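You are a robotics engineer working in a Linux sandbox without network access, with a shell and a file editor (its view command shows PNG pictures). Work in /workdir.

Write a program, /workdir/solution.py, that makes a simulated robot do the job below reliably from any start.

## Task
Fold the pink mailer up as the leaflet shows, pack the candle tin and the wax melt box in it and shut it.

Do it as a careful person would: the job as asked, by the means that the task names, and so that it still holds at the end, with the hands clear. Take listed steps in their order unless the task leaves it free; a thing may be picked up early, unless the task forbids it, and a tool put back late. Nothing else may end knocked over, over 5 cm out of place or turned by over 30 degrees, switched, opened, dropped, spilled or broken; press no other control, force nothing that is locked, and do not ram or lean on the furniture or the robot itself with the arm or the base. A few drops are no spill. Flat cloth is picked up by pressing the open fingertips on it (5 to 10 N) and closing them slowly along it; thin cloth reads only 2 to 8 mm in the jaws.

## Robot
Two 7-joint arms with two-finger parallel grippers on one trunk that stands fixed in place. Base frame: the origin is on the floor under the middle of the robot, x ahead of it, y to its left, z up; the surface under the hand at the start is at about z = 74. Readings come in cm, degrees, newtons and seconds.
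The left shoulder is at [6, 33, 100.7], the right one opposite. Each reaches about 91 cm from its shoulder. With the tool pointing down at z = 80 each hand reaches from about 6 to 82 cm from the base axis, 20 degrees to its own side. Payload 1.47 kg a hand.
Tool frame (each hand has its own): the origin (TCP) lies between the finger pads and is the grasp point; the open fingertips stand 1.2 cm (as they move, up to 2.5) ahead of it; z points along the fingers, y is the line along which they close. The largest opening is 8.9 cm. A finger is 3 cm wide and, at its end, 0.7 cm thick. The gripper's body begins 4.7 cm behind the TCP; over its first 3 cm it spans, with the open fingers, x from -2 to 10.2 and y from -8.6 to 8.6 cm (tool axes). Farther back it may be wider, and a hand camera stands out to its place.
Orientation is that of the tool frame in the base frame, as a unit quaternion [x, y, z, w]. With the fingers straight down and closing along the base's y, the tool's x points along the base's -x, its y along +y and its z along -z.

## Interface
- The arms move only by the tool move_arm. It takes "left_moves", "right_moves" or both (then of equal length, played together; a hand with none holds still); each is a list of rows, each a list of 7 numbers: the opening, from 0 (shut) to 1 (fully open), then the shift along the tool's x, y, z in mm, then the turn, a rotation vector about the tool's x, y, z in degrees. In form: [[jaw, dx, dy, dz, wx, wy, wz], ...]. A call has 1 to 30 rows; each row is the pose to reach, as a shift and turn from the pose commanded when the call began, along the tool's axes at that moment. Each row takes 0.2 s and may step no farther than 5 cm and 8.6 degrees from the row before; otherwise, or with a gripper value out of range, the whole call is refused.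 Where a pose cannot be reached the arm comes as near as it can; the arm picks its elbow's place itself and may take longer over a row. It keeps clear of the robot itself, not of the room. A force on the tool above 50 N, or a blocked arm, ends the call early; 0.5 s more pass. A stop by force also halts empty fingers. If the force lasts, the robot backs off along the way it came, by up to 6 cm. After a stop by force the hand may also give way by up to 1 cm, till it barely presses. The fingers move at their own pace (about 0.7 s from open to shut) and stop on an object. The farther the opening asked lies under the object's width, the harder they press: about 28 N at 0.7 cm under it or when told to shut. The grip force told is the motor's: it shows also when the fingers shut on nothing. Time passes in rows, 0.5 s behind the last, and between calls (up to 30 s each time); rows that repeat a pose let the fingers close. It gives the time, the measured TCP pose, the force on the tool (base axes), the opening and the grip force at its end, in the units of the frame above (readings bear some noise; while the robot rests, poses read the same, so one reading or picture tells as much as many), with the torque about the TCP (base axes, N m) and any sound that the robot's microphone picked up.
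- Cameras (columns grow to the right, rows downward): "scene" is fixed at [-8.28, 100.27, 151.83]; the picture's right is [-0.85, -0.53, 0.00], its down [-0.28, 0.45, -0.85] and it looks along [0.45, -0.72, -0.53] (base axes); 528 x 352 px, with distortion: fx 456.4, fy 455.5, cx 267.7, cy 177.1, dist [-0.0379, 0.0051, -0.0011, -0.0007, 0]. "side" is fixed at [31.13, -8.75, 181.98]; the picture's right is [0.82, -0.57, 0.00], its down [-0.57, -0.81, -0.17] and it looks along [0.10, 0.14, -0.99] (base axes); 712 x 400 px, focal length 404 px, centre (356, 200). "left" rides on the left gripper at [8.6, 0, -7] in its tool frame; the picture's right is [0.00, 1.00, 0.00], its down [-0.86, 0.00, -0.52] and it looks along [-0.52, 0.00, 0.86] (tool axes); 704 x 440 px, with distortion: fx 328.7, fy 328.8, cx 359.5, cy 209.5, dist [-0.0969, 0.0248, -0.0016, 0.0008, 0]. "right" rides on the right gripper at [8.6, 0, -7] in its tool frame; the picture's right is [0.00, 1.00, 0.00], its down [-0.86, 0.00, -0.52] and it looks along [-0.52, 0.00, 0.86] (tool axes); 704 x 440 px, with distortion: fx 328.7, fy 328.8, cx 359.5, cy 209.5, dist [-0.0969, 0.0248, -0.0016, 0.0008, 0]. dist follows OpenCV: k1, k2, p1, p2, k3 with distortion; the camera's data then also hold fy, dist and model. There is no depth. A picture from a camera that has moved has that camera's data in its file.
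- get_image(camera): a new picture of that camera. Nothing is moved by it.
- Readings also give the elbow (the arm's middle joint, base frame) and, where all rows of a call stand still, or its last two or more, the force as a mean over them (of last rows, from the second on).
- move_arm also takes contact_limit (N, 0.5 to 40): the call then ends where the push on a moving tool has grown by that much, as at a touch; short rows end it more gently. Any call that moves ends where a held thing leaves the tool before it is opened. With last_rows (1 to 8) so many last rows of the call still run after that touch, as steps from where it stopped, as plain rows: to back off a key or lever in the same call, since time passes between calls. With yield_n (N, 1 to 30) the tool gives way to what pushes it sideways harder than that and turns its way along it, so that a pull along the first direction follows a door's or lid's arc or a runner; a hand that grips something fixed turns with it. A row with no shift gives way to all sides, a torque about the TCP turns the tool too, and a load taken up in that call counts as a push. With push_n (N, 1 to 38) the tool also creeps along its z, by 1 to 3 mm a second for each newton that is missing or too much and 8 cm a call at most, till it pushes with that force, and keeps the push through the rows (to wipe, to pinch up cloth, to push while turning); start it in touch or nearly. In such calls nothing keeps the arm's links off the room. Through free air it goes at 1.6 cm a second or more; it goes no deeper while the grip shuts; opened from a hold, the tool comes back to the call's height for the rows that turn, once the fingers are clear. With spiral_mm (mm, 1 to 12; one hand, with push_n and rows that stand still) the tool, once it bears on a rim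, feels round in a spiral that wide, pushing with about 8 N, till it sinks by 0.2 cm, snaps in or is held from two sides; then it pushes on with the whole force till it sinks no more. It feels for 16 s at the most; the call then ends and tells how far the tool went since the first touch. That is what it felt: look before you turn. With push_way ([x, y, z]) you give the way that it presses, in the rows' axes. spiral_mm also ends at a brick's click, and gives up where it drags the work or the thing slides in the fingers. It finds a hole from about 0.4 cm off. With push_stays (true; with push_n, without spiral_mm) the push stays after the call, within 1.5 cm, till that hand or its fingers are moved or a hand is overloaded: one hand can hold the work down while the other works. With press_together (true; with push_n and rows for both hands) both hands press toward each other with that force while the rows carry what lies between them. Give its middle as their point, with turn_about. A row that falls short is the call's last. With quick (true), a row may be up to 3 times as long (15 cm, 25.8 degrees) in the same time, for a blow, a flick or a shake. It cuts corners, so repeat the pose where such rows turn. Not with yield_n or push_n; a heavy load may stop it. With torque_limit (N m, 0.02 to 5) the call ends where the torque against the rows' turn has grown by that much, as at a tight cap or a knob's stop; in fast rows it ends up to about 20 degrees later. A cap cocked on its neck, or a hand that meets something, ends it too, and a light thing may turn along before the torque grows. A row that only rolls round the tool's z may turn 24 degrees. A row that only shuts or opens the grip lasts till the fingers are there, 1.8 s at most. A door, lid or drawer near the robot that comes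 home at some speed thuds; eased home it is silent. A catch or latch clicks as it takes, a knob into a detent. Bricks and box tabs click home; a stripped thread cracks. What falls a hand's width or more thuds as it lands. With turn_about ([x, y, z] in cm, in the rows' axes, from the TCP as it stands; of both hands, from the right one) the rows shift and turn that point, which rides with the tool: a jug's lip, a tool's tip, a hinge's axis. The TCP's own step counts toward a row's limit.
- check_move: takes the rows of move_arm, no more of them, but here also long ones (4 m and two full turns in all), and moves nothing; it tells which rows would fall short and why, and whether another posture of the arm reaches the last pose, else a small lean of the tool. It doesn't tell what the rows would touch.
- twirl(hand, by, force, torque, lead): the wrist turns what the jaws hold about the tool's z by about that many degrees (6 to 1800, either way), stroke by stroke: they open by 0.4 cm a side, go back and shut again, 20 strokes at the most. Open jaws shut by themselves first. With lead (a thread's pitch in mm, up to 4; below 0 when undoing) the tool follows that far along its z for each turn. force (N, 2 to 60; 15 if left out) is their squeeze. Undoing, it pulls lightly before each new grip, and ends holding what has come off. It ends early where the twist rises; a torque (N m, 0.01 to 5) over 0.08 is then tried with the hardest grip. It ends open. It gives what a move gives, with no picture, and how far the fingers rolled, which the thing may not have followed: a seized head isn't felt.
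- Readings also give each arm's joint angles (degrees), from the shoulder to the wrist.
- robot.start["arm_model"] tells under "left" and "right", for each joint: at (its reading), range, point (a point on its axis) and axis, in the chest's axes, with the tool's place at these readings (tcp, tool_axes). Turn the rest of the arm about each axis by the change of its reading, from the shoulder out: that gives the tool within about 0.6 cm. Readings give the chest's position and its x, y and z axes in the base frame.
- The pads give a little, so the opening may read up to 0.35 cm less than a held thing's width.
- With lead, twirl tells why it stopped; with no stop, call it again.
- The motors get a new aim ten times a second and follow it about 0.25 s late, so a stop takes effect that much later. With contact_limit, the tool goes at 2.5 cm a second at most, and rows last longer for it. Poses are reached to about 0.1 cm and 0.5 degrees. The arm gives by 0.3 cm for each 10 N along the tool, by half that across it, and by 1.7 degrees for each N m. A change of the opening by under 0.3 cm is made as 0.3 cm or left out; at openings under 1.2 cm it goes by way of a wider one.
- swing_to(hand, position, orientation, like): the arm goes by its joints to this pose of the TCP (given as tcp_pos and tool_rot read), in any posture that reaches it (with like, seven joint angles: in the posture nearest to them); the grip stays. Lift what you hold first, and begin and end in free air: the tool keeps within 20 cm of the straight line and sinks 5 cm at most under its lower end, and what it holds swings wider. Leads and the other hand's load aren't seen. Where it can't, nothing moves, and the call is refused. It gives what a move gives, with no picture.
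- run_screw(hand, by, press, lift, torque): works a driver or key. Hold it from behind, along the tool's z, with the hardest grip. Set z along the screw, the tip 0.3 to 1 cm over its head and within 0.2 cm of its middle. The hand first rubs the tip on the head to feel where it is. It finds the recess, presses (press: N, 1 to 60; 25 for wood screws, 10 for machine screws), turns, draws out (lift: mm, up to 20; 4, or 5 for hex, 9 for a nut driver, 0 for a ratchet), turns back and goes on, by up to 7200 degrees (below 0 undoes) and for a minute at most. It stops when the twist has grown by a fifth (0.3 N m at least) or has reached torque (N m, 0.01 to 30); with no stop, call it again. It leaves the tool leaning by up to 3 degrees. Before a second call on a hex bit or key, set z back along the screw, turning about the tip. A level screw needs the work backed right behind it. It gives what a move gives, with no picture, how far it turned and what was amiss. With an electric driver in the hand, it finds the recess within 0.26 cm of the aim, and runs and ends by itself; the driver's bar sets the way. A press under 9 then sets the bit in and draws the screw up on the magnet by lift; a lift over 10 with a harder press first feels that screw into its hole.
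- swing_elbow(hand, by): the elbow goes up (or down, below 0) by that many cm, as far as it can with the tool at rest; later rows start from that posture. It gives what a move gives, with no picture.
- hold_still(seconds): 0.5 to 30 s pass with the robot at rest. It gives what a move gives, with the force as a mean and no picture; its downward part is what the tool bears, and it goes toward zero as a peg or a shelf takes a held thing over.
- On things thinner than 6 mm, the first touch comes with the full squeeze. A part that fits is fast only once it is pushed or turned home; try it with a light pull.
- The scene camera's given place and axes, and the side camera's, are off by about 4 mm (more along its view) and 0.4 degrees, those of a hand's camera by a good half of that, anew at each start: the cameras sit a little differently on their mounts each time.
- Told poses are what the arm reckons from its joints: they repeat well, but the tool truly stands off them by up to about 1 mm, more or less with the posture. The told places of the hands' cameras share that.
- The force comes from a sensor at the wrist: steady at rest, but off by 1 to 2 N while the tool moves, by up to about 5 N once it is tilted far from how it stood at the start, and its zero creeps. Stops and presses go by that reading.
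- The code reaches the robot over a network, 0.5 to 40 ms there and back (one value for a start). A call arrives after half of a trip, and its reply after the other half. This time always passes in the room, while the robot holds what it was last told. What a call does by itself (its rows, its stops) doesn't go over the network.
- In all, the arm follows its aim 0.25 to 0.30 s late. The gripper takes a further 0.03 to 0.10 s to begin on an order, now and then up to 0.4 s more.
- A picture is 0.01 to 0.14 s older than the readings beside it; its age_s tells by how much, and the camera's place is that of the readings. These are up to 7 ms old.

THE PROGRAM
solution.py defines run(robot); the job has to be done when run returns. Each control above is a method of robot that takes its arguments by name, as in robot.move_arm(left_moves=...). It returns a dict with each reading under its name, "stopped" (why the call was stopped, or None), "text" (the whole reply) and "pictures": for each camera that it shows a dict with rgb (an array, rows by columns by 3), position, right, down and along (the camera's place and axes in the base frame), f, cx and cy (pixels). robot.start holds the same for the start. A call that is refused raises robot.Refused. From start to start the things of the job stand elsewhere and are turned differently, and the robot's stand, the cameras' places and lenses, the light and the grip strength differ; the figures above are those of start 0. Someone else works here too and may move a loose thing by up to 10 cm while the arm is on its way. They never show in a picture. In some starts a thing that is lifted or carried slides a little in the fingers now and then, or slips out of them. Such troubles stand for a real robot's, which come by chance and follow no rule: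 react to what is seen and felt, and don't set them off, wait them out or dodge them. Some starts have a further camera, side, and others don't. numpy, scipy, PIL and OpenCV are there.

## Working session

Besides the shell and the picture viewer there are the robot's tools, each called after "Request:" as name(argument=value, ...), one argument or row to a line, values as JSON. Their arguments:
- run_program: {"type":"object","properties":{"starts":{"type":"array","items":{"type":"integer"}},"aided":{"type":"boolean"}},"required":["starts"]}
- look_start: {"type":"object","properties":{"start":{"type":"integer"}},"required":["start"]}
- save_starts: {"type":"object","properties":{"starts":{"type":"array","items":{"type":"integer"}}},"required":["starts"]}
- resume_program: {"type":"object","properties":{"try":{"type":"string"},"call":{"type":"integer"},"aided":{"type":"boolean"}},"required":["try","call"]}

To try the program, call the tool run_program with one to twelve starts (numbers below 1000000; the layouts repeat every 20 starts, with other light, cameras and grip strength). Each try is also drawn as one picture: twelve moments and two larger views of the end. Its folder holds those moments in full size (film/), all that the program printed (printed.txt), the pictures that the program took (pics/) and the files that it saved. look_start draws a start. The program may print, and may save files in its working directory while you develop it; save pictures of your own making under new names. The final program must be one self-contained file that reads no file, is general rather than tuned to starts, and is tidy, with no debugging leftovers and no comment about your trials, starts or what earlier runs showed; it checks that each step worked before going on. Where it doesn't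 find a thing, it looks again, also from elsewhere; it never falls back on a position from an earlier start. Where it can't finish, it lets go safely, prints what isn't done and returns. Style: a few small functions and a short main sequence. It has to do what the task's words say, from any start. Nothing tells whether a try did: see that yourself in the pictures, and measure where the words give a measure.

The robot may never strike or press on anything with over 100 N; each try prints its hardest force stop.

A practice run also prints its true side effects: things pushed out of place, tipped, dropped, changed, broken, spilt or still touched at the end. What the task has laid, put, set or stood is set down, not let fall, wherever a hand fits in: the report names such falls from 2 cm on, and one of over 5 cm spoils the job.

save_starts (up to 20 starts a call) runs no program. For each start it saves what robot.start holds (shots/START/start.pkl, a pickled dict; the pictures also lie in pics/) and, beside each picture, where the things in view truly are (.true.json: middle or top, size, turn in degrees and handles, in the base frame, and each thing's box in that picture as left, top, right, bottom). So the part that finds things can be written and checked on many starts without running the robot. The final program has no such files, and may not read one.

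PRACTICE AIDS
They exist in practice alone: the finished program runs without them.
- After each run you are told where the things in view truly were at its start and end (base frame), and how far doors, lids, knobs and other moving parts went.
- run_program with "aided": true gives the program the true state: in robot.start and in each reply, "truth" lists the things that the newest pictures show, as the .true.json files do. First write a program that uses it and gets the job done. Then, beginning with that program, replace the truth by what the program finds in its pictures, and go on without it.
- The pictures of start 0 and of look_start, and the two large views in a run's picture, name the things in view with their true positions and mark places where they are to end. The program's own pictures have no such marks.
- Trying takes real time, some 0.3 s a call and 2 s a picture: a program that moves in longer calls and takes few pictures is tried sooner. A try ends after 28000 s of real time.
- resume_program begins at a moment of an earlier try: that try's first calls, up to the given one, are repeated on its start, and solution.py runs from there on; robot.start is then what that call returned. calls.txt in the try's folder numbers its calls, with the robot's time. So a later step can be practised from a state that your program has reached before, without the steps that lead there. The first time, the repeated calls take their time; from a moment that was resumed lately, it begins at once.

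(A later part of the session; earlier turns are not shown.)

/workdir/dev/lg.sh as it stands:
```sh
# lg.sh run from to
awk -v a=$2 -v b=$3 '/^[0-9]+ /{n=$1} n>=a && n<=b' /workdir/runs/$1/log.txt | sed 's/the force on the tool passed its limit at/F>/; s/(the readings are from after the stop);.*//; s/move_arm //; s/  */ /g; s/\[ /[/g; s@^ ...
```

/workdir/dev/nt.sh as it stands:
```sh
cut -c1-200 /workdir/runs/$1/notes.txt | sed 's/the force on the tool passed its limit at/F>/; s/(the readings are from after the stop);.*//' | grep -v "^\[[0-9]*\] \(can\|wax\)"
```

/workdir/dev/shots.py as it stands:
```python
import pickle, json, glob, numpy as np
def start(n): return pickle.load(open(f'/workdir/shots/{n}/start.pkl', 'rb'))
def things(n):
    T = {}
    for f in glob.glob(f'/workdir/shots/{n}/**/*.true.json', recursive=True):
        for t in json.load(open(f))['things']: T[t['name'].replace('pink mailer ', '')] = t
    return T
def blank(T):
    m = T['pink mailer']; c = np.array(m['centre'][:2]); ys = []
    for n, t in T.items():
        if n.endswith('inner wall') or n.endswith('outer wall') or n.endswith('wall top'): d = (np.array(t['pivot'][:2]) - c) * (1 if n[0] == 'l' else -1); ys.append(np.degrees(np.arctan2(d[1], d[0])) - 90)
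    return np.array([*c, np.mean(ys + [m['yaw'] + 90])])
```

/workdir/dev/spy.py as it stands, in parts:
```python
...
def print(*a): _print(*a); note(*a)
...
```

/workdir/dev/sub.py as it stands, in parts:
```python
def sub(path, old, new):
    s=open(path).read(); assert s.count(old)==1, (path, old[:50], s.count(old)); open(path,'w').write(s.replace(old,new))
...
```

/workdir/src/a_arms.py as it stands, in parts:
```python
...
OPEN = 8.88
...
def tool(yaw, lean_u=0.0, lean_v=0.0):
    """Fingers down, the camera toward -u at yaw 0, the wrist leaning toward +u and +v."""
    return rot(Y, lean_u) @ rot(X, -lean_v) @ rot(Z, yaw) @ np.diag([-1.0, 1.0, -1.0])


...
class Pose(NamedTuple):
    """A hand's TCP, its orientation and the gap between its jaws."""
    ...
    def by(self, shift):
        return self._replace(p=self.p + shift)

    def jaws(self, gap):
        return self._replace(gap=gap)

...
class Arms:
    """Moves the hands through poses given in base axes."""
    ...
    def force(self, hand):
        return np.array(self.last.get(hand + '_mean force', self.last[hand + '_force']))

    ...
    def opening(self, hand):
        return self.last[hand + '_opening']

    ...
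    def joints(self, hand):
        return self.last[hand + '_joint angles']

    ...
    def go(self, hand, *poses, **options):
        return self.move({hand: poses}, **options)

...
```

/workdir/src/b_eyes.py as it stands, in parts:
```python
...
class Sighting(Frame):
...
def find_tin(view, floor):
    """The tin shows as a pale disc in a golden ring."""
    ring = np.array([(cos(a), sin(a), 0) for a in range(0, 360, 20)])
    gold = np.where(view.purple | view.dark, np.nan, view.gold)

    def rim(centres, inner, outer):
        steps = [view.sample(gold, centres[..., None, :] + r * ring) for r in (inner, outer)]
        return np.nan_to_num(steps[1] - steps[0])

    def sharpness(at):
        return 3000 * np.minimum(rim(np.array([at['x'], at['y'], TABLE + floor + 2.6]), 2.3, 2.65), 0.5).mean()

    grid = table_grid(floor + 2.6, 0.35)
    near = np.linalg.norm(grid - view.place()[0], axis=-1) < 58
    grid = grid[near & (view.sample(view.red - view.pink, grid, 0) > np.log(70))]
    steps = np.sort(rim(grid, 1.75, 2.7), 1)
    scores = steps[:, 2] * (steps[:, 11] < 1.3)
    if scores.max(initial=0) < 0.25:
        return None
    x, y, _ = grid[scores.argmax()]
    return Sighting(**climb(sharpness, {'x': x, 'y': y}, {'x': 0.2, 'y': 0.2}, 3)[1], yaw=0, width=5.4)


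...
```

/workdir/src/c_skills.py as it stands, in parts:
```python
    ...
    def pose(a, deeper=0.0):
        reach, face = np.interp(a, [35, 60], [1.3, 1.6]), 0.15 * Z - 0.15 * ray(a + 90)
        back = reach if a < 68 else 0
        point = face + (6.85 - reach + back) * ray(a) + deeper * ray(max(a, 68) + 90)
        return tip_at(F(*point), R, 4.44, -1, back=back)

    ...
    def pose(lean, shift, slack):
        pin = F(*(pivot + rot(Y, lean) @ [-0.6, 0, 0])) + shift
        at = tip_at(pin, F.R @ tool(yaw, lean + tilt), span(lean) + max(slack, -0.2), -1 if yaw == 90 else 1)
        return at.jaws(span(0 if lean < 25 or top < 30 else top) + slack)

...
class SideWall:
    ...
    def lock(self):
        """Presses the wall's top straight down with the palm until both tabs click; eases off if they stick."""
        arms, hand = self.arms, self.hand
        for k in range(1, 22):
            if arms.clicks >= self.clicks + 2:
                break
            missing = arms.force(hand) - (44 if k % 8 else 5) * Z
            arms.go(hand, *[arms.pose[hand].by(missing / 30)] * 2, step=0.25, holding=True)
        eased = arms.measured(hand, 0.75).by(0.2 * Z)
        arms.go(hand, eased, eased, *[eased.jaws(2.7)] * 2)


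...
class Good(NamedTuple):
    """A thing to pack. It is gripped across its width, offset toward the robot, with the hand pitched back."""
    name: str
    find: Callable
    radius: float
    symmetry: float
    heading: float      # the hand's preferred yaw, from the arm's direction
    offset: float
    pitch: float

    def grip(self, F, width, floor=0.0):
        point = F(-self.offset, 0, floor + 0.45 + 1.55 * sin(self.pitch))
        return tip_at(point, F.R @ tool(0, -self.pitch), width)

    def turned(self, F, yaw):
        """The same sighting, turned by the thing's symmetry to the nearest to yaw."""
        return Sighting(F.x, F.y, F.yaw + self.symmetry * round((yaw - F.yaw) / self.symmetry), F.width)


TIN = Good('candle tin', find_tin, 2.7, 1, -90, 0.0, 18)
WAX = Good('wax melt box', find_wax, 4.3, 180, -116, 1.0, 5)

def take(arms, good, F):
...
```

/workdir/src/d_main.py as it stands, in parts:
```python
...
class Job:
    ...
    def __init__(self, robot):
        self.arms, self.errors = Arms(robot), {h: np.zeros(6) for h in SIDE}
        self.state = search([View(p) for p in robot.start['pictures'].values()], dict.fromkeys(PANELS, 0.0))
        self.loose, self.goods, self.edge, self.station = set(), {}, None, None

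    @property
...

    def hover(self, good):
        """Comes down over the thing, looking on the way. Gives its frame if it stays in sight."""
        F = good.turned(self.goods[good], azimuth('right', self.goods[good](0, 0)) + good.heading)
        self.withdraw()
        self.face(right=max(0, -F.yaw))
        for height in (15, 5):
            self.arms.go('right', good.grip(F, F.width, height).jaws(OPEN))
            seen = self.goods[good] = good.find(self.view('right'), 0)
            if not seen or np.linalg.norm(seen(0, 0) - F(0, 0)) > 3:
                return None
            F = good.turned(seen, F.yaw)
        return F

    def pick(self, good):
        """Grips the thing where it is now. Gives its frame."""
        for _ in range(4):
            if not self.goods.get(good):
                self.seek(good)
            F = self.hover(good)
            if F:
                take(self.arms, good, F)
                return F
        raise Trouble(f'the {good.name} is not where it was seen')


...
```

```bash
cd /workdir && cat dev/x3.py dev/mx.py dev/sub.py dev/mk.py; grep -n "^21[5-9] " runs/064_start16/calls.txt | cut -c1-200
```

```text
def run(robot):
    arms = Arms(robot); out = open('o.txt', 'w', buffering=1); hand = 'right'
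    arms.pose[hand] = arms.pose[hand].jaws(0.75); arms.pose['left'] = arms.pose['left'].jaws(1.88)
    def show(tag):
        print(tag, arms.last['time'], np.array(arms.last[hand + '_tcp_pos']), arms.force(hand), arms.moment(hand), arms.opening(hand), arms.grip(hand), 'clicks', arms.clicks, (arms.last['stopped'] or '')[:50], [l for l in arms.last['text'].split('\n') if 'hardest' in l], file=out)
    def push(n, gap, rows=8):
        arms.go(hand, *[arms.pose[hand].jaws(gap)] * rows, holding=True, push_n=n, push_way=(-Z @ arms.pose[hand].R).tolist()); show(f'push {n} {gap}')
    def nudge(d, h=hand):
        d = np.array(d, float); R = arms.pose[h].R
        arms.call(robot.move_arm, **{h + '_moves': [[arms.pose[h].gap / OPEN, *(10 * d @ R).tolist(), 0, 0, 0]] * 3}); show(f'nudge {h} {d}')
    show('start')
    push(22, 0.75); push(22, 0.75); push(30, 0.75)
    for k in range(5):
        if arms.clicks < 2: nudge((0, -0.2, 0))
    for k in range(6):
        if arms.clicks < 2 and np.linalg.norm(arms.force(hand)) < 44: nudge((0, 0, -0.15))
"""mx.py file: src + an experiment's run()"""
import sys
src = ''.join(open(f'/workdir/src/{n}.py').read() for n in ('a_arms', 'b_eyes', 'c_skills', 'd_main'))
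open('/workdir/solution.py', 'w').write(src + '\nnp.set_printoptions(precision=2, suppress=True, linewidth=200)\n' + open(sys.argv[1]).read())
def sub(path, old, new):
    s=open(path).read(); assert s.count(old)==1, (path, old[:50], s.count(old)); open(path,'w').write(s.replace(old,new))
def between(path, a, b, new):
    s=open(path).read(); i=s.index(a); j=s.index(b, i) if b else len(s); open(path,'w').write(s[:i]+new+s[j:])
A,B,C,D=[f'/workdir/src/{n}.py' for n in ('a_arms','b_eyes','c_skills','d_main')]
"""mk.py [final | LAST [HELP [FIRST run]]]"""
import sys
src = ''.join(open(f'/workdir/src/{n}.py').read() for n in ('a_arms', 'b_eyes', 'c_skills', 'd_main'))
a = sys.argv[1:]
if a[0] != 'final':
    first = int(a[2]) if len(a) > 2 else 0
    saved = open(f'/workdir/runs/{a[3]}/job{first - 1}.pkl', 'rb').read() if first else None
    src += open('/workdir/dev/spy.py').read() + f'FIRST, LAST, HELP, SAVED = {first}, {a[0]}, {a[1] if len(a) > 1 else 1}, {saved!r}\n'
open('/workdir/solution.py', 'w').write(src)
215:215 545.8 s move_arm
216:216 548.0 s move_arm
217:217 551.4 s move_arm
218:218 553.5 s move_arm
219:219 554.9 s move_arm
```

```bash
cd /workdir && cat > dev/x4.py <<'E'
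def run(robot):
    arms = Arms(robot); out = open('o.txt', 'w', buffering=1); hand = 'left'
    arms.pose[hand] = arms.pose[hand].jaws(0.75); arms.pose['right'] = arms.pose['right'].jaws(0.5)
    def show(tag):
        print(tag, arms.last['time'], 'cmd', arms.pose[hand].p, np.array(arms.last[hand + '_tcp_pos']), arms.force(hand), arms.opening(hand), np.round(arms.joints(hand)), 'clicks', arms.clicks, (arms.last['stopped'] or '')[:50], [l for l in arms.last['text'].split('\n') if 'hardest' in l], file=out)
    show('start')
    for k in range(20):
        if arms.clicks >= 2: break
        missing = arms.force(hand) - 44 * Z
        arms.go(hand, *[arms.pose[hand].by(0.3 * missing / max(15, np.linalg.norm(missing)))] * 2, step=0.15, holding=True); show(k)
E
python3 dev/mx.py dev/x4.py
```

```text
(no output)
```

Request:
resume_program(
  try="064_start16",
  call=217,
)

```text
start 16: the program ran to its end; ended at 557 s after 5 calls; force stops 0; side effects: mailer right side is still touched; mailer right inner is still touched; mailer left side is still touched; mailer left roll is still touched; mailer left inner is still touched; picture: runs/065_start16/film.png
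truly, at the start (base frame, cm): pink mailer middle [33.8, 10.5, 74.1], turned -100.0 degrees; candle tin middle [31.8, -26.0, 75.3], turned 49.0 degrees; pink mailer inside top [34.2, 10.4, 74.3], turned -100.0 degrees; wax melt box middle [43.0, -22.6, 75.0], turned -169.0 degrees; pink mailer left back ear middle [44.7, 20.2, 74.1], turned to 0.0 degrees (shut 90.0, open 0.0); pink mailer back wall middle [42.8, 8.9, 74.1], turned to -0.0 degrees (shut 90.0, open 0.0); pink mailer left outer wall middle [36.1, 23.1, 74.1], turned to -0.0 degrees (shut 90.0, open 0.0); pink mailer left lid wing middle [53.5, 17.8, 74.1], turned to 0.0 degrees (shut 90.0, open 0.0); pink mailer left wall top middle [36.8, 26.8, 74.1], turned to 0.0 degrees (shut 90.0, open 0.0); pink mailer lid middle [51.6, 7.3, 74.1], turned to -0.0 degrees (shut 90.0, open 0.0); pink mailer right inner wall middle [30.2, -9.5, 74.1], turned to 0.0 degrees (shut 90.0, open 0.0); pink mailer left inner wall middle [37.5, 30.5, 74.1], turned to 0.0 degrees (shut 90.0, open 0.0); red pillar candle middle [30.9, -44.0, 77.5], turned 90.0 degrees; pink mailer right wall top middle [30.9, -5.8, 74.1], turned to 0.0 degrees (shut 90.0, open 0.0); pink mailer left front ear middle [27.1, 23.4, 74.1], turned to -0.0 degrees (shut 90.0, open 0.0); pink mailer right back ear middle [40.6, -2.4, 74.1], turned to 0.0 degrees (shut 90.0, open 0.0)
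truly, at the end (base frame, cm): pink mailer middle [41.0, 12.2, 74.2], turned -89.0 degrees; candle tin middle [31.8, -26.0, 75.3], turned 49.0 degrees; pink mailer inside top [41.4, 12.2, 74.3], turned -89.0 degrees; wax melt box middle [58.3, -14.0, 75.0], turned -20.0 degrees; pink mailer left inner wall middle [40.9, 20.9, 77.7], turned to 96.0 degrees (shut 90.0, open 0.0); pink mailer left outer wall middle [40.9, 21.6, 77.6], turned to 89.7 degrees (shut 90.0, open 0.0); pink mailer right wall top middle [41.2, 3.2, 81.2], turned to 86.6 degrees (shut 90.0, open 0.0); pink mailer right inner wall middle [41.2, 3.5, 77.8], turned to 93.8 degrees (shut 90.0, open 0.0); pink mailer right outer wall middle [41.2, 2.9, 77.7], turned to 89.7 degrees (shut 90.0, open 0.0); pink mailer left front ear middle [37.8, 21.2, 77.4], turned to 89.5 degrees (shut 90.0, open 0.0); pink mailer left wall top middle [40.9, 21.2, 81.1], turned to 84.4 degrees (shut 90.0, open 0.0); pink mailer left back ear middle [44.1, 21.3, 77.5], turned to 89.5 degrees (shut 90.0, open 0.0); pink mailer right front ear middle [38.1, 3.1, 77.5], turned to 89.5 degrees (shut 90.0, open 0.0); pink mailer right back ear middle [44.4, 3.2, 77.6], turned to 89.5 degrees (shut 90.0, open 0.0); pink mailer right lid wing middle [47.2, 1.6, 86.6], turned to 0.1 degrees (shut 90.0, open 0.0); pink mailer front wall middle [35.4, 12.1, 77.6], turned to 90.9 degrees (shut 90.0, open 0.0)
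truly, parts that move: pink mailer left back ear turns from 90 (shut) to 0 (open) degrees: 0 at the start, -1.3 to 146.5 on the way, 89.5 at the end; pink mailer back wall turns from 90 (shut) to 0 (open) degrees: -0 at the start, -0 to 136.4 on the way, 88.2 at the end; pink mailer left outer wall turns from 90 (shut) to 0 (open) degrees: -0 at the start, -0.1 to 90.4 on the way, 89.7 at the end; pink mailer left lid wing turns from 90 (shut) to 0 (open) degrees: 0 at the start, -1.8 to 0.3 on the way, -1.5 at the end; pink mailer left wall top turns from 90 (shut) to 0 (open) degrees: 0 at the start, -0.9 to 84.4 on the way, 84.4 at the end; pink mailer lid turns from 90 (shut) to 0 (open) degrees: -0 at the start, -2 to 7 on the way, -1.5 at the end; pink mailer right inner wall turns from 90 (shut) to 0 (open) degrees: 0 at the start, 0 to 124.6 on the way, 93.8 at the end; pink mailer left inner wall turns from 90 (shut) to 0 (open) degrees: 0 at the start, 0 to 122.4 on the way, 96 at the end
```

```bash
cd /workdir && cat runs/065_start16/o.txt
```

```text
start 551.4 cmd [40.69 21.17 79.2 ] [40.69 21.17 79.2 ] [-0.8  1.1  7.7] 1.0 [ 85.  -6. -75. 158. -79.  10. -93.] clicks 0  []
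0 552.5 cmd [40.68 21.18 78.9 ] [40.67 21.2  78.79] [1.1 0.5 5. ] 0.92 [ 86.  -3. -76. 158. -80.   7. -90.] clicks 0  []
1 553.7 cmd [40.69 21.18 78.6 ] [40.7  21.21 78.5 ] [-0.4  0.2  5.3] 0.92 [ 86.   0. -76. 157. -79.   4. -91.] clicks 0  []
2 554.8 cmd [40.69 21.18 78.3 ] [40.68 21.22 78.23] [ 0.7 -0.3  6. ] 0.92 [ 86.   3. -76. 157. -80.   2. -89.] clicks 0  []
3 556.0 cmd [40.69 21.18 78.  ] [40.65 21.22 78.03] [ 1.3 -0.2 16.4] 0.96 [ 84.   4. -74. 158. -77.   1. -92.] clicks 0  []
4 557.1 cmd [40.71 21.18 77.7 ] [40.59 21.23 77.82] [ 8.1 -3.6 29.8] 0.96 [ 81.   4. -71. 158. -74.   0. -94.] clicks 2  []
```

```bash
cd /workdir && cat > /tmp/e.py <<'E'
exec(open('/workdir/dev/sub.py').read())
sub(C, '''        for k in range(1, 22):
            if arms.clicks >= self.clicks + 2:
                break
            missing = arms.force(hand) - (44 if k % 8 else 5) * Z
            arms.go(hand, *[arms.pose[hand].by(missing / 30)] * 2, step=0.25, holding=True)
''', '''        for k in range(1, 50):
            if arms.clicks >= self.clicks + 2:
                break
            missing = arms.force(hand) - 44 * Z
            shift = 0.3 * missing / max(11, np.linalg.norm(missing)) if k % 17 else 1.2 * Z
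            arms.go(hand, *[arms.pose[hand].by(shift)] * 2, step=0.15, holding=True)
''')
sub(D, '''        for height in (15, 5):
            self.arms.go('right', good.grip(F, F.width, height).jaws(OPEN))
''', '''        for ahead, height in ((-1, 17), (1.5, 7.5)):
            self.arms.go('right', Pose(F(ahead, 0, height), F.R @ tool(0), OPEN))
''')
sub(B, '''    steps = np.sort(rim(grid, 1.75, 2.7), 1)
    scores = steps[:, 2] * (steps[:, 11] < 1.3)
    if scores.max(initial=0) < 0.25:
''', '''    steps = np.sort(rim(grid, 1.75, 2.7), 1)
    scores = steps[:, 2] * (steps[:, 11] < 1.3)
    if scores.max(initial=0) < 0.21:
''')
E
python3 /tmp/e.py; for s in 1 3 11 12 13 14 16 18; do echo "-- $s"; awk '/^[0-9]+ /{n=$1; w=$3} w~/prise$|prise\/feel/ && /^   l/{print n, w, $0}' runs/064_start$s/log.txt | sed 's/  */ /g; s/\[ /[/g; s/.* F=\[\([^]]*\)\] o=\([^ ]*\) g=\([^ ]*\).*/\1/' | awk '{printf "%.0f ", $3} END{print ""}'; done; sh dev/nt.sh 064_start14 | sed -n 8,32p
```

```text
-- 1
-0 -0 10 17 19 0 -0 1 6 23 19 0 -0 1 6 19 14 0 -0 1 6 17 20 0 
-- 3
0 1 11 18 17 0 0 2 8 21 17 0 1 2 7 20 14 0 0 2 7 17 18 0 0 1 7 16 20 0 
-- 11
-0 0 9 21 21 -0 -0 1 9 15 20 0 -0 1 6 20 15 0 -0 1 7 15 17 0 -0 1 6 22 25 0 
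-- 12
0 1 10 18 19 -0 -0 1 7 18 19 -0 0 1 6 22 15 -0 0 1 6 19 18 0 -0 1 6 20 22 -0 
-- 13
-0 1 11 5 -0 0 10 16 19 -1 -0 2 10 18 19 0 0 1 6 20 15 -0 -0 1 6 19 22 0 -0 1 6 18 22 0 
-- 14
-0 1 10 17 17 -0 -0 1 6 4 30 8 -0 1 7 22 19 0 -0 1 6 18 2 -0 1 7 15 2 0 1 6 16 16 0 -0 1 7 17 20 -0 
-- 16
0 1 10 20 20 0 0 2 11 16 19 2 0 0 1 6 20 14 0 0 1 7 20 20 0 0 2 6 22 26 0 
-- 18
-0 1 9 21 22 -0 -0 1 8 17 18 -0 -0 1 5 22 16 -0 -0 1 6 16 19 -0 -0 1 6 18 21 -0 
[66] == 2 done t=138 
[77] (39.4,11.3,-0.7) e(-0.1,0.0,-0.1) LIW=17/16
[85] Setback: the edge slipped off the pad
[90] (39.7,13.3,-1.2) e(-0.1,-0.1,-0.2) RIW=8/7
[102] (39.8,13.9,-1.9) e(-0.0,-0.1,0.1) RIW=21/20
[102] == 3 done t=222 
[108] Setback: the edge slipped off the pad
[113] (40.1,13.9,-1.7) e(-0.0,-0.0,-0.2)
[119] Setback: the edge slipped off the pad
[124] (39.8,14.0,-1.9) e(-0.0,0.0,-0.1)
[136] (38.5,14.0,-1.9) e(-0.0,-0.0,-0.0)
[149] (37.7,14.1,-1.9) e(-0.0,-0.0,-0.2)
[165] (37.5,14.1,-2.0) e(-0.0,-0.0,0.1) lid=1/3 TF=2/-1
[165] == 4 done t=391 
[173] (41.3,12.0,0.0) e(-0.1,-0.1,-0.3)
[189] (41.3,11.9,0.0) e(-0.1,-0.0,-0.3) LFE=88/84 LBE=86/83
[204] (41.3,12.0,0.3) e(-0.1,-0.1,-0.2) LFE=88/84 RFE=80/77 RBE=79/79
[204] == 5 done t=510 
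[221] lock heard: click, click
[227] (41.4,12.0,0.0) e(-0.1,0.1,-0.1) LFE=88/84 ROW=90/88
[236] lock heard: click, click | stopped in row 6 (left hand): F> 60 N 
[236] Setback: stopped in row 6 (left hand): F> 60 N 
[242] (41.3,12.0,0.0) e(-0.0,0.0,-0.5) LOW=90/89 LIW=86/90
[242] == 6 done t=610 
[259] (41.3,12.0,0.0) e(-0.0,0.1,-0.5) LIW=86/90
```

```bash
cd /workdir && sh dev/lg.sh 064_start14 78 124 | grep -v "^ r" | paste - - 2>/dev/null | cut -c1-210 | head -5; sh dev/lg.sh 064_start14 79 86 | grep -v "^ r"; sh dev/lg.sh 064_start14 103 135 | grep -v "^ r" | grep -A1 "prise"| grep -v "^--"
```

```text
78 face/swing t=165.1 	 l p=[37.65 31.31 99.96] F=[0.2 0. 0. ] o=8.7 g=0.0 q=[-7 -31 2 140 13 72 -11]
79 loosen_inner_walls t=167.0 	80 loosen_inner_walls/prise t=171.4 
 l p=[39. -9.21 76.76] F=[0.23 0.07 -0.13] o=7.1 g=0.0 q=[24 34 31 110 -26 44 69]	81 prise/feel t=173.3 stopped in row 7 (left hand): touch
 l p=[39.06 -9.26 75.98] F=[-0.2 0.3 1.4] o=7.17 g=0.7 q=[24 35 30 110 -27 43 70]	82 loosen_inner_walls/prise t=174.5 
 l p=[39.06 -9.29 75.94] F=[0.87 0.51 6.15] o=7.2 g=2.4 q=[25 35 30 110 -27 43 70]	83 loosen_inner_walls/prise t=176.7 stopped in row 6 (left hand): the held thing left the tool; 
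79 loosen_inner_walls t=167.0 
80 loosen_inner_walls/prise t=171.4 
 l p=[39. -9.21 76.76] F=[0.23 0.07 -0.13] o=7.1 g=0.0 q=[24 34 31 110 -26 44 69]
81 prise/feel t=173.3 stopped in row 7 (left hand): touch
 l p=[39.06 -9.26 75.98] F=[-0.2 0.3 1.4] o=7.17 g=0.7 q=[24 35 30 110 -27 43 70]
82 loosen_inner_walls/prise t=174.5 
 l p=[39.06 -9.29 75.94] F=[0.87 0.51 6.15] o=7.2 g=2.4 q=[25 35 30 110 -27 43 70]
83 loosen_inner_walls/prise t=176.7 stopped in row 6 (left hand): the held thing left the tool; 
 l p=[39.03 -9.11 76.2 ] F=[-0.6 0.3 3.8] o=6.24 g=0.8 q=[25 35 30 110 -27 43 70]
84 loosen_inner_walls/prise t=177.4 
 l p=[39.03 -9.22 76.01] F=[-7.3 7.2 30.5] o=6.75 g=12.8 q=[25 35 30 110 -27 43 70]
85 loosen_inner_walls/prise t=183.1 stopped in row 25 (left hand): the held thing left the tool; 
 l p=[39.21 -5.67 76.98] F=[-1.01 0.47 8.23] o=6.02 g=0.0 q=[-22 49 54 140 -26 -8 41]
[85] Setback: the edge slipped off the pad
86 loosen_inner_walls/let_go t=184.2 
 l p=[39.14 -5.72 77.49] F=[-1.26 -0.28 2.54] o=5.92 g=0.0 q=[-23 48 56 140 -26 -7 42]
104 loosen_tuck/prise t=230.8 
 l p=[66.65 13.05 76.79] F=[0.43 -0.08 -0.13] o=6.56 g=0.0 q=[11 48 9 80 -8 54 -69]
105 prise/feel t=232.6 stopped in row 7 (left hand): touch
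 l p=[66.66 13.06 76.12] F=[0. 0.2 0.9] o=6.59 g=0.3 q=[11 49 9 80 -8 54 -69]
106 loosen_tuck/prise t=233.7 
 l p=[66.69 13.05 76.11] F=[-1.05 1.04 5.86] o=6.69 g=1.5 q=[11 49 9 80 -8 53 -69]
107 loosen_tuck/prise t=236.0 
 l p=[66.69 13.02 76.22] F=[-0.1 0.4 18.5] o=6.11 g=9.7 q=[11 48 9 81 -8 52 -69]
108 loosen_tuck/prise t=239.3 stopped in row 12 (left hand): the held thing left the tool; 
 l p=[64.89 13.09 76.07] F=[0.7 0.3 2.3] o=5.73 g=0.0 q=[16 37 3 106 -16 23 -60]
115 loosen_tuck/prise t=257.3 
 l p=[66.86 12.97 76.7 ] F=[0.4 0.01 -0.06] o=6.56 g=0.1 q=[11 49 10 79 -8 55 -69]
116 prise/feel t=259.0 stopped in row 6 (left hand): touch
 l p=[66.94 12.96 76.11] F=[0.2 0.2 0.8] o=6.59 g=0.5 q=[11 50 10 78 -8 55 -69]
117 loosen_tuck/prise t=260.1 
 l p=[66.97 12.96 76.09] F=[-1.16 0.89 7.06] o=6.69 g=2.2 q=[11 49 10 79 -8 54 -69]
118 loosen_tuck/prise t=261.9 
 l p=[66.95 12.93 76.31] F=[3.2 -0.2 15. ] o=6.05 g=10.4 q=[11 48 10 81 -8 52 -69]
119 loosen_tuck/prise t=266.3 stopped in row 18 (left hand): the held thing left the tool; 
 l p=[64.49 13.06 76.73] F=[0.1 0.8 2.4] o=5.7 g=0.0 q=[24 35 -6 114 -23 10 -50]
126 loosen_tuck/prise t=284.1 
 l p=[66.4 13.2 76.78] F=[0.25 -0.05 0.03] o=6.88 g=0.1 q=[11 46 10 84 -10 51 -68]
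127 prise/feel t=285.9 stopped in row 6 (left hand): touch
 l p=[66.44 13.21 76.19] F=[-0.1 0.2 1.3] o=6.91 g=0.6 q=[11 47 10 84 -10 50 -68]
128 loosen_tuck/prise t=287.0 
 l p=[66.53 13.14 76.12] F=[-1.17 2.18 6.34] o=7.01 g=2.7 q=[11 47 10 83 -10 51 -68]
129 loosen_tuck/prise t=288.8 
 l p=[66.47 13.07 76.3 ] F=[2.1 0.2 16.4] o=6.27 g=10.1 q=[11 46 10 85 -10 49 -68]
130 loosen_tuck/prise t=295.3 
 l p=[63.07 13.22 77.99] F=[4.53 0.23 16.32] o=5.95 g=10.7 q=[64 48 -48 128 -18 -26 -33]
131 prise/wait t=297.8 
 l p=[63.06 13.22 77.98] F=[4.44 0.07 16. ] o=5.95 g=11.9 q=[64 48 -48 128 -18 -26 -33]
132 loosen_tuck/prise t=300.4 
 l p=[65.9 13.01 83.33] F=[-0.3 0.7 0.1] o=7.94 g=0.1 q=[13 29 7 107 -22 26 -55]
```

```bash
cd /workdir && for s in 1 3 11 12 13 14 16 18; do echo "-- $s: $(grep -h "\] \(can\|wax\) \[" runs/064_start$s/notes.txt | sed 's/\[[0-9]*\] //; s/ e(.*//' | uniq | tr '\n' ';' | sed 's/, 75.[0-9]\]/]/g')"; done; cat dev/dry3.py | head -80
```

```text
-- 1: can [31.9, -3.4] -163.0;wax [61.8, 5.3] -104.0;can [31.9, -3.4] -163.0;can [57.4, -11.8] -142.0;wax [61.8, 5.3] -104.0;wax [66.2, -18.9] -20.0;can [57.4, -11.8] -142.0;can [43.0, 12.3] -74.0;can [43.3, 17.3] -83.0;wax [66.2, -18.9] -20.0;wax [40.3, 11.6] 1.0;
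-- 3: can [28.4, -18.3] -98.0;wax [37.5, -13.2] -47.0;can [28.4, -18.3] -98.0;can [57.4, -12.0] -62.0;wax [37.5, -13.2] -47.0;wax [58.0, -22.9] -20.0;can [57.4, -12.0] -62.0;can [43.5, 12.5] 7.0;can [43.6, 17.6] 3.0;wax [58.0, -22.9] -20.0;wax [40.7, 11.6] 0.0;
-- 11: can [57.9, 8.4] 80.0;wax [51.4, -16.0] 52.0;can [57.9, 8.4] 80.0;can [63.3, -12.1] 111.0;wax [51.4, -16.0] 52.0;wax [60.4, -23.1] 160.0;can [63.3, -12.1] 111.0;can [43.5, 12.3] -179.0;can [43.6, 17.5] -177.0;wax [60.4, -23.1] 160.0;wax [40.9, 11.5] 180.0;
-- 12: can [30.8, -1.6] -97.0;wax [34.6, -19.0] 8.0;can [30.8, -1.6] -97.0;can [57.4, -12.0] -79.0;wax [34.6, -19.0] 8.0;wax [58.2, -23.0] 160.0;can [57.4, -12.0] -79.0;can [43.5, 12.3] -11.0;can [43.7, 17.2] -14.0;wax [58.2, -23.0] 160.0;wax [40.7, 11.4] -180.0;
-- 13: can [58.3, -2.2] -8.0;wax [31.1, -21.4] -34.0;can [58.3, -2.2] -8.0;can [57.4, -12.9] 28.0;wax [31.1, -21.4] -34.0;wax [58.4, -23.9] -20.0;can [57.4, -12.9] 28.0;can [43.3, 12.6] 96.0;can [43.4, 17.6] 93.0;wax [58.4, -23.9] -20.0;wax [40.4, 11.7] 0.0;
-- 14: can [58.6, -13.1] -72.0;wax [48.6, -10.5] 150.0;wax [58.2, -23.9] 160.0;can [58.6, -13.1] -72.0;can [43.5, 12.3] -4.0;can [43.9, 17.3] -14.0;wax [58.2, -23.9] 160.0;wax [40.6, 11.4] 179.0;
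-- 16: can [31.8, -26.0] 49.0;wax [43.0, -22.6] -169.0;wax [58.3, -14.0] -20.0;can [31.8, -26.0] 49.0;
-- 18: can [46.3, 1.1] -3.0;wax [31.0, -9.4] -93.0;can [46.3, 1.1] -3.0;can [57.4, -11.9] 26.0;wax [31.0, -9.4] -93.0;wax [66.2, -19.1] -21.0;can [57.4, -11.9] 26.0;can [43.7, 12.7] 94.0;can [43.7, 17.7] 94.0;wax [66.2, -19.1] -21.0;wax [40.6, 11.7] 0.0;
"""Offline reach check of the final program with perfect perception."""
import sys; sys.path.insert(0, '/workdir/dev')
from fake import Fake
import shots
exec(''.join(open(f'/workdir/src/{n}.py').read() for n in ('a_arms', 'b_eyes', 'c_skills', 'd_main')))
n = int(sys.argv[1]); F = Fake(n); TT = shots.things(n); import traceback
_mv = F.move_arm
def mv(**kw):
    F.tag = '/'.join(f.name for f in traceback.extract_stack()[2:-1] if f.name not in ('run', '<lambda>', 'go', 'move', 'send', 'until', 'step', 'at_station', 'bend'))
    if 'take' in F.tag: kw.pop('contact_limit', None)
    r = _mv(**kw)
    if r['stopped']: r['stopped'] = 'as was asked'
    if 'lock' in F.tag: r['text'] = 'click, click'
    if 'roll' in F.tag: r['left_opening'] = r['right_opening'] = 0.95
    if 'take' in F.tag or 'carry' in F.tag: r['right_opening'] += 0.8
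    return r
F.move_arm = mv
_drag = drag
def drag(arms, M, goal): _drag(arms, M, goal); J.state.update(x=goal.x, y=goal.y, yaw=goal.yaw)
def look(job, expected=None):
    job.withdraw(); job.face(left=270, right=270); t = job.state['tuck flap']; job.state.update(expected or {})
    if (expected or {}).get('tuck flap') == 20: job.state['tuck flap'] = t + 15
Job.look = look; Job.view = lambda s, h: None
AT = {k: Sighting(*TT[k]['centre'][:2], TT[k]['yaw'], w) for k, w in (('candle tin', 5.4), ('wax melt box', 4.6))}
clutter = lambda v: np.array([(x, -30, 74) for x in range(40, 70)] + [a(0, 0) for a in AT.values()])
TIN, WAX = [g._replace(find=lambda v, f, g=g: AT[g.name]) for g in (TIN, WAX)]
_carry, _shove = carry, shove
def carry(arms, good, F, frames, height): _carry(arms, good, F, frames, height); G = frames[-1]; AT[good.name] = Sighting(G.x, G.y, G.yaw, F.width); print('  carried', good.name, round(F.yaw), round(G.x, 1), round(G.y, 1))
def shove(arms, M, u, v, s): _shove(arms, M, u, v, s); AT['candle tin'] = Sighting(*M(u, 5.4 * s)[:2], 0, 5.4)
def survey(job):
    global J; J = job
    for yaw in (30, 150, 270): job.face(left=yaw, right=yaw)
    job.edge = round(table_edge([View(p) for p in F.start['pictures'].values()]) / 5) * 5; job.goods = {g: AT[g.name] for g in (TIN, WAX)}
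STEPS['finding the things'] = survey
run(F); print(n, 't', F.t, 'calls', F.n)
```

```bash
cd /workdir && cat > /tmp/e.py <<'E'
exec(open('/workdir/dev/sub.py').read())
sub(C, "    heading: float      # the hand's preferred yaw, from the arm's direction\n", "    headings: tuple     # the hand's yaws to try, from the arm's direction\n")
sub(C, "2.7, 1, -90, 0.0, 18)", "2.7, 1, (-90, -50, -125), 0.0, 18)")
sub(C, "4.3, 180, -116, 1.0, 5)", "4.3, 180, (-116,), 1.0, 5)")
sub(D, "        self.loose, self.goods, self.edge, self.station = set(), {}, None, None\n", "        self.loose, self.goods, self.edge, self.station, self.misses = set(), {}, None, None, 0\n")
sub(D, '''    def hover(self, good):
''', '''    def hover(self, good, heading):
''')
sub(D, "self.goods[good](0, 0)) + good.heading)", "self.goods[good](0, 0)) + heading)")
sub(D, '''        """Grips the thing where it is now. Gives its frame."""''', '''        """Grips the thing where it is now, after a miss from another side. Gives its frame."""''')
sub(D, '''            F = self.hover(good)
            if F:
                take(self.arms, good, F)
                return F
''', '''            F = self.hover(good, good.headings[self.misses % len(good.headings)])
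            self.misses += 1
            if F:
                take(self.arms, good, F)
                self.misses = 0
                return F
''')
E
python3 /tmp/e.py; for n in 8 9 16 19; do python3 dev/dry3.py $n 2>&1 | tail -8 | cut -c1-200; done; cp -r src src_065; python3 dev/mk.py 9 0
```

```text
  carried wax melt box -20 40.8 11.4
   !168 fold_lid_flaps/wing/bend_wing/call t=639 hands 3.5 link-1
   !170 fold_lid_flaps/wing/bend_wing/call t=649 hands 3.6 link-1
   !180 shut/shut_lid/call t=679 hands 3.2 back
   !181 shut/shut_lid/call t=688 hands 3.2 back
   !182 shut/look/withdraw/call t=691 hands 3.2 back
The mailer is folded, packed and shut.
8 t 691.2999999999996 calls 182
  carried wax melt box -20 39.0 11.4
   !164 fold_lid_flaps/wing/bend_wing/call t=612 hands 3.5 link-1
   !166 fold_lid_flaps/wing/bend_wing/call t=622 hands 3.6 link-1
   !176 shut/shut_lid/call t=652 hands 3.2 back
   !177 shut/shut_lid/call t=661 hands 3.2 back
   !178 shut/look/withdraw/call t=664 hands 3.2 back
The mailer is folded, packed and shut.
9 t 663.7999999999997 calls 178
  carried wax melt box -20 40.8 11.4
   !157 fold_lid_flaps/wing/bend_wing/call t=616 hands 3.5 link-1
   !159 fold_lid_flaps/wing/bend_wing/call t=626 hands 3.6 link-1
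   !169 shut/shut_lid/call t=656 hands 3.2 back
   !170 shut/shut_lid/call t=665 hands 3.2 back
   !171 shut/look/withdraw/call t=668 hands 3.2 back
The mailer is folded, packed and shut.
16 t 668.0999999999998 calls 171
  carried wax melt box -20 39.0 11.4
   !164 fold_lid_flaps/wing/bend_wing/call t=610 hands 3.5 link-1
   !166 fold_lid_flaps/wing/bend_wing/call t=620 hands 3.6 link-1
   !176 shut/shut_lid/call t=650 hands 3.2 back
   !177 shut/shut_lid/call t=659 hands 3.2 back
   !178 shut/look/withdraw/call t=662 hands 3.2 back
The mailer is folded, packed and shut.
19 t 661.7999999999997 calls 178
```

Request:
run_program(
  starts=[28,29,36,37,39,20,22,24,25,26,30,35],
  aided=true,
)

```text
start 28: the program ran to its end; ended at 872 s after 351 calls; force stops 0; side effects: none; picture: runs/066_start28/film.png
truly, at the start (base frame, cm): pink mailer middle [32.7, 17.1, 74.1], turned -84.0 degrees; candle tin middle [36.3, -13.2, 75.3], turned -56.0 degrees; pink mailer inside top [33.1, 17.1, 74.3], turned -84.0 degrees; wax melt box middle [52.3, -5.0, 75.0], turned -87.0 degrees; pink mailer right inner wall middle [34.7, -3.1, 74.1], turned to 0.0 degrees (shut 90.0, open 0.0); pink mailer left back ear middle [40.4, 29.5, 74.1], turned to 0.0 degrees (shut 90.0, open 0.0); pink mailer right wall top middle [34.3, 0.6, 74.1], turned to 0.0 degrees (shut 90.0, open 0.0); pink mailer left outer wall middle [31.4, 29.8, 74.1], turned to -0.0 degrees (shut 90.0, open 0.0); pink mailer back wall middle [41.7, 18.0, 74.1], turned to -0.0 degrees (shut 90.0, open 0.0); pink mailer left wall top middle [31.0, 33.6, 74.1], turned to 0.0 degrees (shut 90.0, open 0.0); pink mailer left lid wing middle [49.5, 29.6, 74.1], turned to 0.0 degrees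 (shut 90.0, open 0.0); pink mailer right back ear middle [42.7, 6.6, 74.1], turned to 0.0 degrees (shut 90.0, open 0.0); pink mailer right outer wall middle [34.0, 4.4, 74.1], turned to -0.0 degrees (shut 90.0, open 0.0); pink mailer left inner wall middle [30.6, 37.3, 74.1], turned to 0.0 degrees (shut 90.0, open 0.0); pink mailer lid middle [50.6, 18.9, 74.1], turned to -0.0 degrees (shut 90.0, open 0.0); pink mailer left front ear middle [22.6, 27.6, 74.1], turned to -0.0 degrees (shut 90.0, open 0.0)
truly, at the end (base frame, cm): pink mailer middle [41.8, 12.1, 74.1], turned -89.0 degrees; candle tin middle [44.2, 17.4, 75.6], turned 57.0 degrees; pink mailer inside top [42.2, 12.1, 74.3], turned -89.0 degrees; wax melt box middle [41.3, 11.5, 75.3], turned 0.0 degrees; pink mailer left wall top middle [41.6, 21.1, 81.1], turned to 78.2 degrees (shut 90.0, open 0.0); pink mailer right wall top middle [41.9, 3.1, 81.1], turned to 83.3 degrees (shut 90.0, open 0.0); pink mailer left lid wing middle [41.7, 20.3, 78.4], turned to 90.5 degrees (shut 90.0, open 0.0); pink mailer left outer wall middle [41.6, 21.4, 77.6], turned to 89.7 degrees (shut 90.0, open 0.0); pink mailer right lid wing middle [42.0, 4.0, 78.4], turned to 92.8 degrees (shut 90.0, open 0.0); pink mailer right outer wall middle [41.9, 2.7, 77.6], turned to 89.6 degrees (shut 90.0, open 0.0); pink mailer left inner wall middle [41.6, 20.7, 77.8], turned to 101.1 degrees (shut 90.0, open 0.0); pink mailer left front ear middle [38.4, 21.0, 77.5], turned to 89.5 degrees (shut 90.0, open 0.0); pink mailer right front ear middle [38.7, 3.0, 77.5], turned to 89.5 degrees (shut 90.0, open 0.0); pink mailer right inner wall middle [41.9, 3.4, 77.7], turned to 96.0 degrees (shut 90.0, open 0.0); pink mailer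 left back ear middle [44.7, 21.1, 77.4], turned to 89.5 degrees (shut 90.0, open 0.0); pink mailer right back ear middle [45.0, 3.1, 77.4], turned to 89.5 degrees (shut 90.0, open 0.0)
truly, parts that move: pink mailer right inner wall turns from 90 (shut) to 0 (open) degrees: 0 at the start, 0 to 125.4 on the way, 96 at the end; pink mailer left back ear turns from 90 (shut) to 0 (open) degrees: 0 at the start, -1.3 to 148.6 on the way, 89.5 at the end; pink mailer right wall top turns from 90 (shut) to 0 (open) degrees: 0 at the start, -1 to 86.2 on the way, 83.3 at the end; pink mailer left outer wall turns from 90 (shut) to 0 (open) degrees: -0 at the start, -0.1 to 90.4 on the way, 89.7 at the end; pink mailer back wall turns from 90 (shut) to 0 (open) degrees: -0 at the start, -0 to 136.2 on the way, 90.2 at the end; pink mailer left wall top turns from 90 (shut) to 0 (open) degrees: 0 at the start, -0.8 to 80.1 on the way, 78.2 at the end; pink mailer left lid wing turns from 90 (shut) to 0 (open) degrees: 0 at the start, -1.9 to 156.7 on the way, 90.5 at the end; pink mailer right back ear turns from 90 (shut) to 0 (open) degrees: 0 at the start, -2.7 to 138.7 on the way, 89.5 at the end
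The mailer is folded, packed and shut.

start 29: the program ran to its end; ended at 919 s after 386 calls; force stops 0; side effects: none; picture: runs/066_start29/film.png
truly, at the start (base frame, cm): pink mailer middle [39.6, 17.5, 74.1], turned -87.0 degrees; candle tin middle [43.9, -16.3, 75.3], turned 21.0 degrees; pink mailer inside top [40.0, 17.5, 74.3], turned -87.0 degrees; wax melt box middle [65.0, -4.6, 75.0], turned -135.0 degrees; pink mailer right inner wall middle [40.7, -2.8, 74.1], turned to 0.0 degrees (shut 90.0, open 0.0); red pillar candle middle [35.9, -34.0, 77.5], turned 90.0 degrees; pink mailer right wall top middle [40.5, 0.9, 74.1], turned to 0.0 degrees (shut 90.0, open 0.0); pink mailer left outer wall middle [38.9, 30.2, 74.1], turned to -0.0 degrees (shut 90.0, open 0.0); pink mailer left back ear middle [47.9, 29.5, 74.1], turned to 0.0 degrees (shut 90.0, open 0.0); pink mailer left wall top middle [38.7, 34.0, 74.1], turned to 0.0 degrees (shut 90.0, open 0.0); pink mailer right outer wall middle [40.3, 4.7, 74.1], turned to -0.0 degrees (shut 90.0, open 0.0); pink mailer back wall middle [48.7, 18.0, 74.1], turned to -0.0 degrees (shut 90.0, open 0.0); pink mailer left inner wall middle [38.5, 37.7, 74.1], turned to 0.0 degrees (shut 90.0, open 0.0); pink mailer left front ear middle [30.0, 28.5, 74.1], turned to -0.0 degrees (shut 90.0, open 0.0); pink mailer right back ear middle [49.2, 6.5, 74.1], turned to 0.0 degrees (shut 90.0, open 0.0); grooved post middle [44.2, -44.0, 80.8], turned -90.0 degrees
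truly, at the end (base frame, cm): pink mailer middle [41.4, 12.5, 74.1], turned -88.0 degrees; candle tin middle [43.8, 18.0, 75.6], turned 132.0 degrees; pink mailer inside top [41.8, 12.5, 74.3], turned -88.0 degrees; wax melt box middle [40.9, 12.0, 75.3], turned 2.0 degrees; pink mailer right wall top middle [41.7, 3.5, 81.1], turned to 86.2 degrees (shut 90.0, open 0.0); pink mailer left wall top middle [41.1, 21.5, 81.1], turned to 83.0 degrees (shut 90.0, open 0.0); pink mailer left lid wing middle [41.3, 20.7, 78.4], turned to 89.5 degrees (shut 90.0, open 0.0); pink mailer right lid wing middle [41.7, 4.4, 78.4], turned to 93.1 degrees (shut 90.0, open 0.0); pink mailer right outer wall middle [41.7, 3.1, 77.6], turned to 89.6 degrees (shut 90.0, open 0.0); pink mailer left outer wall middle [41.1, 21.8, 77.6], turned to 89.6 degrees (shut 90.0, open 0.0); pink mailer right front ear middle [38.5, 3.4, 77.5], turned to 89.5 degrees (shut 90.0, open 0.0); pink mailer right inner wall middle [41.7, 3.9, 77.7], turned to 93.2 degrees (shut 90.0, open 0.0); pink mailer left front ear middle [38.0, 21.4, 77.5], turned to 89.5 degrees (shut 90.0, open 0.0); pink mailer left inner wall middle [41.2, 21.1, 77.7], turned to 96.4 degrees (shut 90.0, open 0.0); pink mailer right back ear middle [44.8, 3.6, 77.4], turned to 89.5 degrees (shut 90.0, open 0.0); pink mailer left back ear middle [44.2, 21.6, 77.4], turned to 89.5 degrees (shut 90.0, open 0.0)
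truly, parts that move: pink mailer right inner wall turns from 90 (shut) to 0 (open) degrees: 0 at the start, 0 to 123 on the way, 93.2 at the end; pink mailer right wall top turns from 90 (shut) to 0 (open) degrees: 0 at the start, -1.4 to 89.2 on the way, 86.2 at the end; pink mailer left outer wall turns from 90 (shut) to 0 (open) degrees: -0 at the start, -0.1 to 90.4 on the way, 89.6 at the end; pink mailer left back ear turns from 90 (shut) to 0 (open) degrees: 0 at the start, -1.3 to 146.7 on the way, 89.5 at the end; pink mailer left wall top turns from 90 (shut) to 0 (open) degrees: 0 at the start, -0.7 to 83.8 on the way, 83 at the end; pink mailer right outer wall turns from 90 (shut) to 0 (open) degrees: -0 at the start, -2.8 to 90.4 on the way, 89.6 at the end; pink mailer back wall turns from 90 (shut) to 0 (open) degrees: -0 at the start, -0 to 136.5 on the way, 90.4 at the end; pink mailer left inner wall turns from 90 (shut) to 0 (open) degrees: 0 at the start, 0 to 122.2 on the way, 96.4 at the end
Setback: the wax melt box slipped out
Setback: the wax melt box slipped out
The mailer is folded, packed and shut.

start 36: the program ran to its end; ended at 871 s after 343 calls; force stops 0; side effects: none; picture: runs/066_start36/film.png
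truly, at the start (base frame, cm): pink mailer middle [33.8, 10.5, 74.1], turned -100.0 degrees; candle tin middle [31.8, -26.0, 75.3], turned 49.0 degrees; pink mailer inside top [34.2, 10.4, 74.3], turned -100.0 degrees; wax melt box middle [43.0, -22.6, 75.0], turned -169.0 degrees; pink mailer back wall middle [42.8, 8.9, 74.1], turned to -0.0 degrees (shut 90.0, open 0.0); pink mailer left back ear middle [44.7, 20.2, 74.1], turned to 0.0 degrees (shut 90.0, open 0.0); pink mailer lid middle [51.6, 7.3, 74.1], turned to -0.0 degrees (shut 90.0, open 0.0); pink mailer left lid wing middle [53.5, 17.8, 74.1], turned to 0.0 degrees (shut 90.0, open 0.0); pink mailer left outer wall middle [36.1, 23.1, 74.1], turned to -0.0 degrees (shut 90.0, open 0.0); pink mailer left wall top middle [36.8, 26.8, 74.1], turned to 0.0 degrees (shut 90.0, open 0.0); pink mailer right back ear middle [40.6, -2.4, 74.1], turned to 0.0 degrees (shut 90.0, open 0.0); pink mailer tuck flap middle [60.0, 5.7, 74.1], turned to -0.0 degrees (shut 90.0, open 0.0); pink mailer right lid wing middle [49.6, -3.3, 74.1], turned to 0.0 degrees (shut 90.0, open 0.0); pink mailer left inner wall middle [37.5, 30.5, 74.1], turned to 0.0 degrees (shut 90.0, open 0.0); pink mailer front wall middle [24.9, 12.1, 74.1], turned to 0.0 degrees (shut 90.0, open 0.0); pink mailer left front ear middle [27.1, 23.4, 74.1], turned to -0.0 degrees (shut 90.0, open 0.0)
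truly, at the end (base frame, cm): pink mailer middle [41.5, 11.9, 74.1], turned -90.0 degrees; candle tin middle [44.1, 17.2, 75.6], turned 123.0 degrees; pink mailer inside top [41.9, 11.9, 74.3], turned -90.0 degrees; wax melt box middle [41.0, 11.4, 75.3], turned 0.0 degrees; pink mailer left wall top middle [41.6, 20.9, 81.1], turned to 78.6 degrees (shut 90.0, open 0.0); pink mailer right wall top middle [41.5, 2.9, 81.1], turned to 81.5 degrees (shut 90.0, open 0.0); pink mailer left lid wing middle [41.7, 20.1, 78.4], turned to 90.8 degrees (shut 90.0, open 0.0); pink mailer right lid wing middle [41.6, 3.8, 78.4], turned to 92.5 degrees (shut 90.0, open 0.0); pink mailer left outer wall middle [41.6, 21.2, 77.6], turned to 89.7 degrees (shut 90.0, open 0.0); pink mailer right outer wall middle [41.5, 2.5, 77.6], turned to 89.7 degrees (shut 90.0, open 0.0); pink mailer left inner wall middle [41.6, 20.5, 77.8], turned to 100.7 degrees (shut 90.0, open 0.0); pink mailer right inner wall middle [41.5, 3.3, 77.8], turned to 97.8 degrees (shut 90.0, open 0.0); pink mailer left front ear middle [38.4, 20.9, 77.5], turned to 89.5 degrees (shut 90.0, open 0.0); pink mailer right front ear middle [38.3, 2.9, 77.5], turned to 89.5 degrees (shut 90.0, open 0.0); pink mailer left back ear middle [44.6, 20.9, 77.4], turned to 89.5 degrees (shut 90.0, open 0.0); pink mailer right back ear middle [44.6, 2.9, 77.4], turned to 89.5 degrees (shut 90.0, open 0.0)
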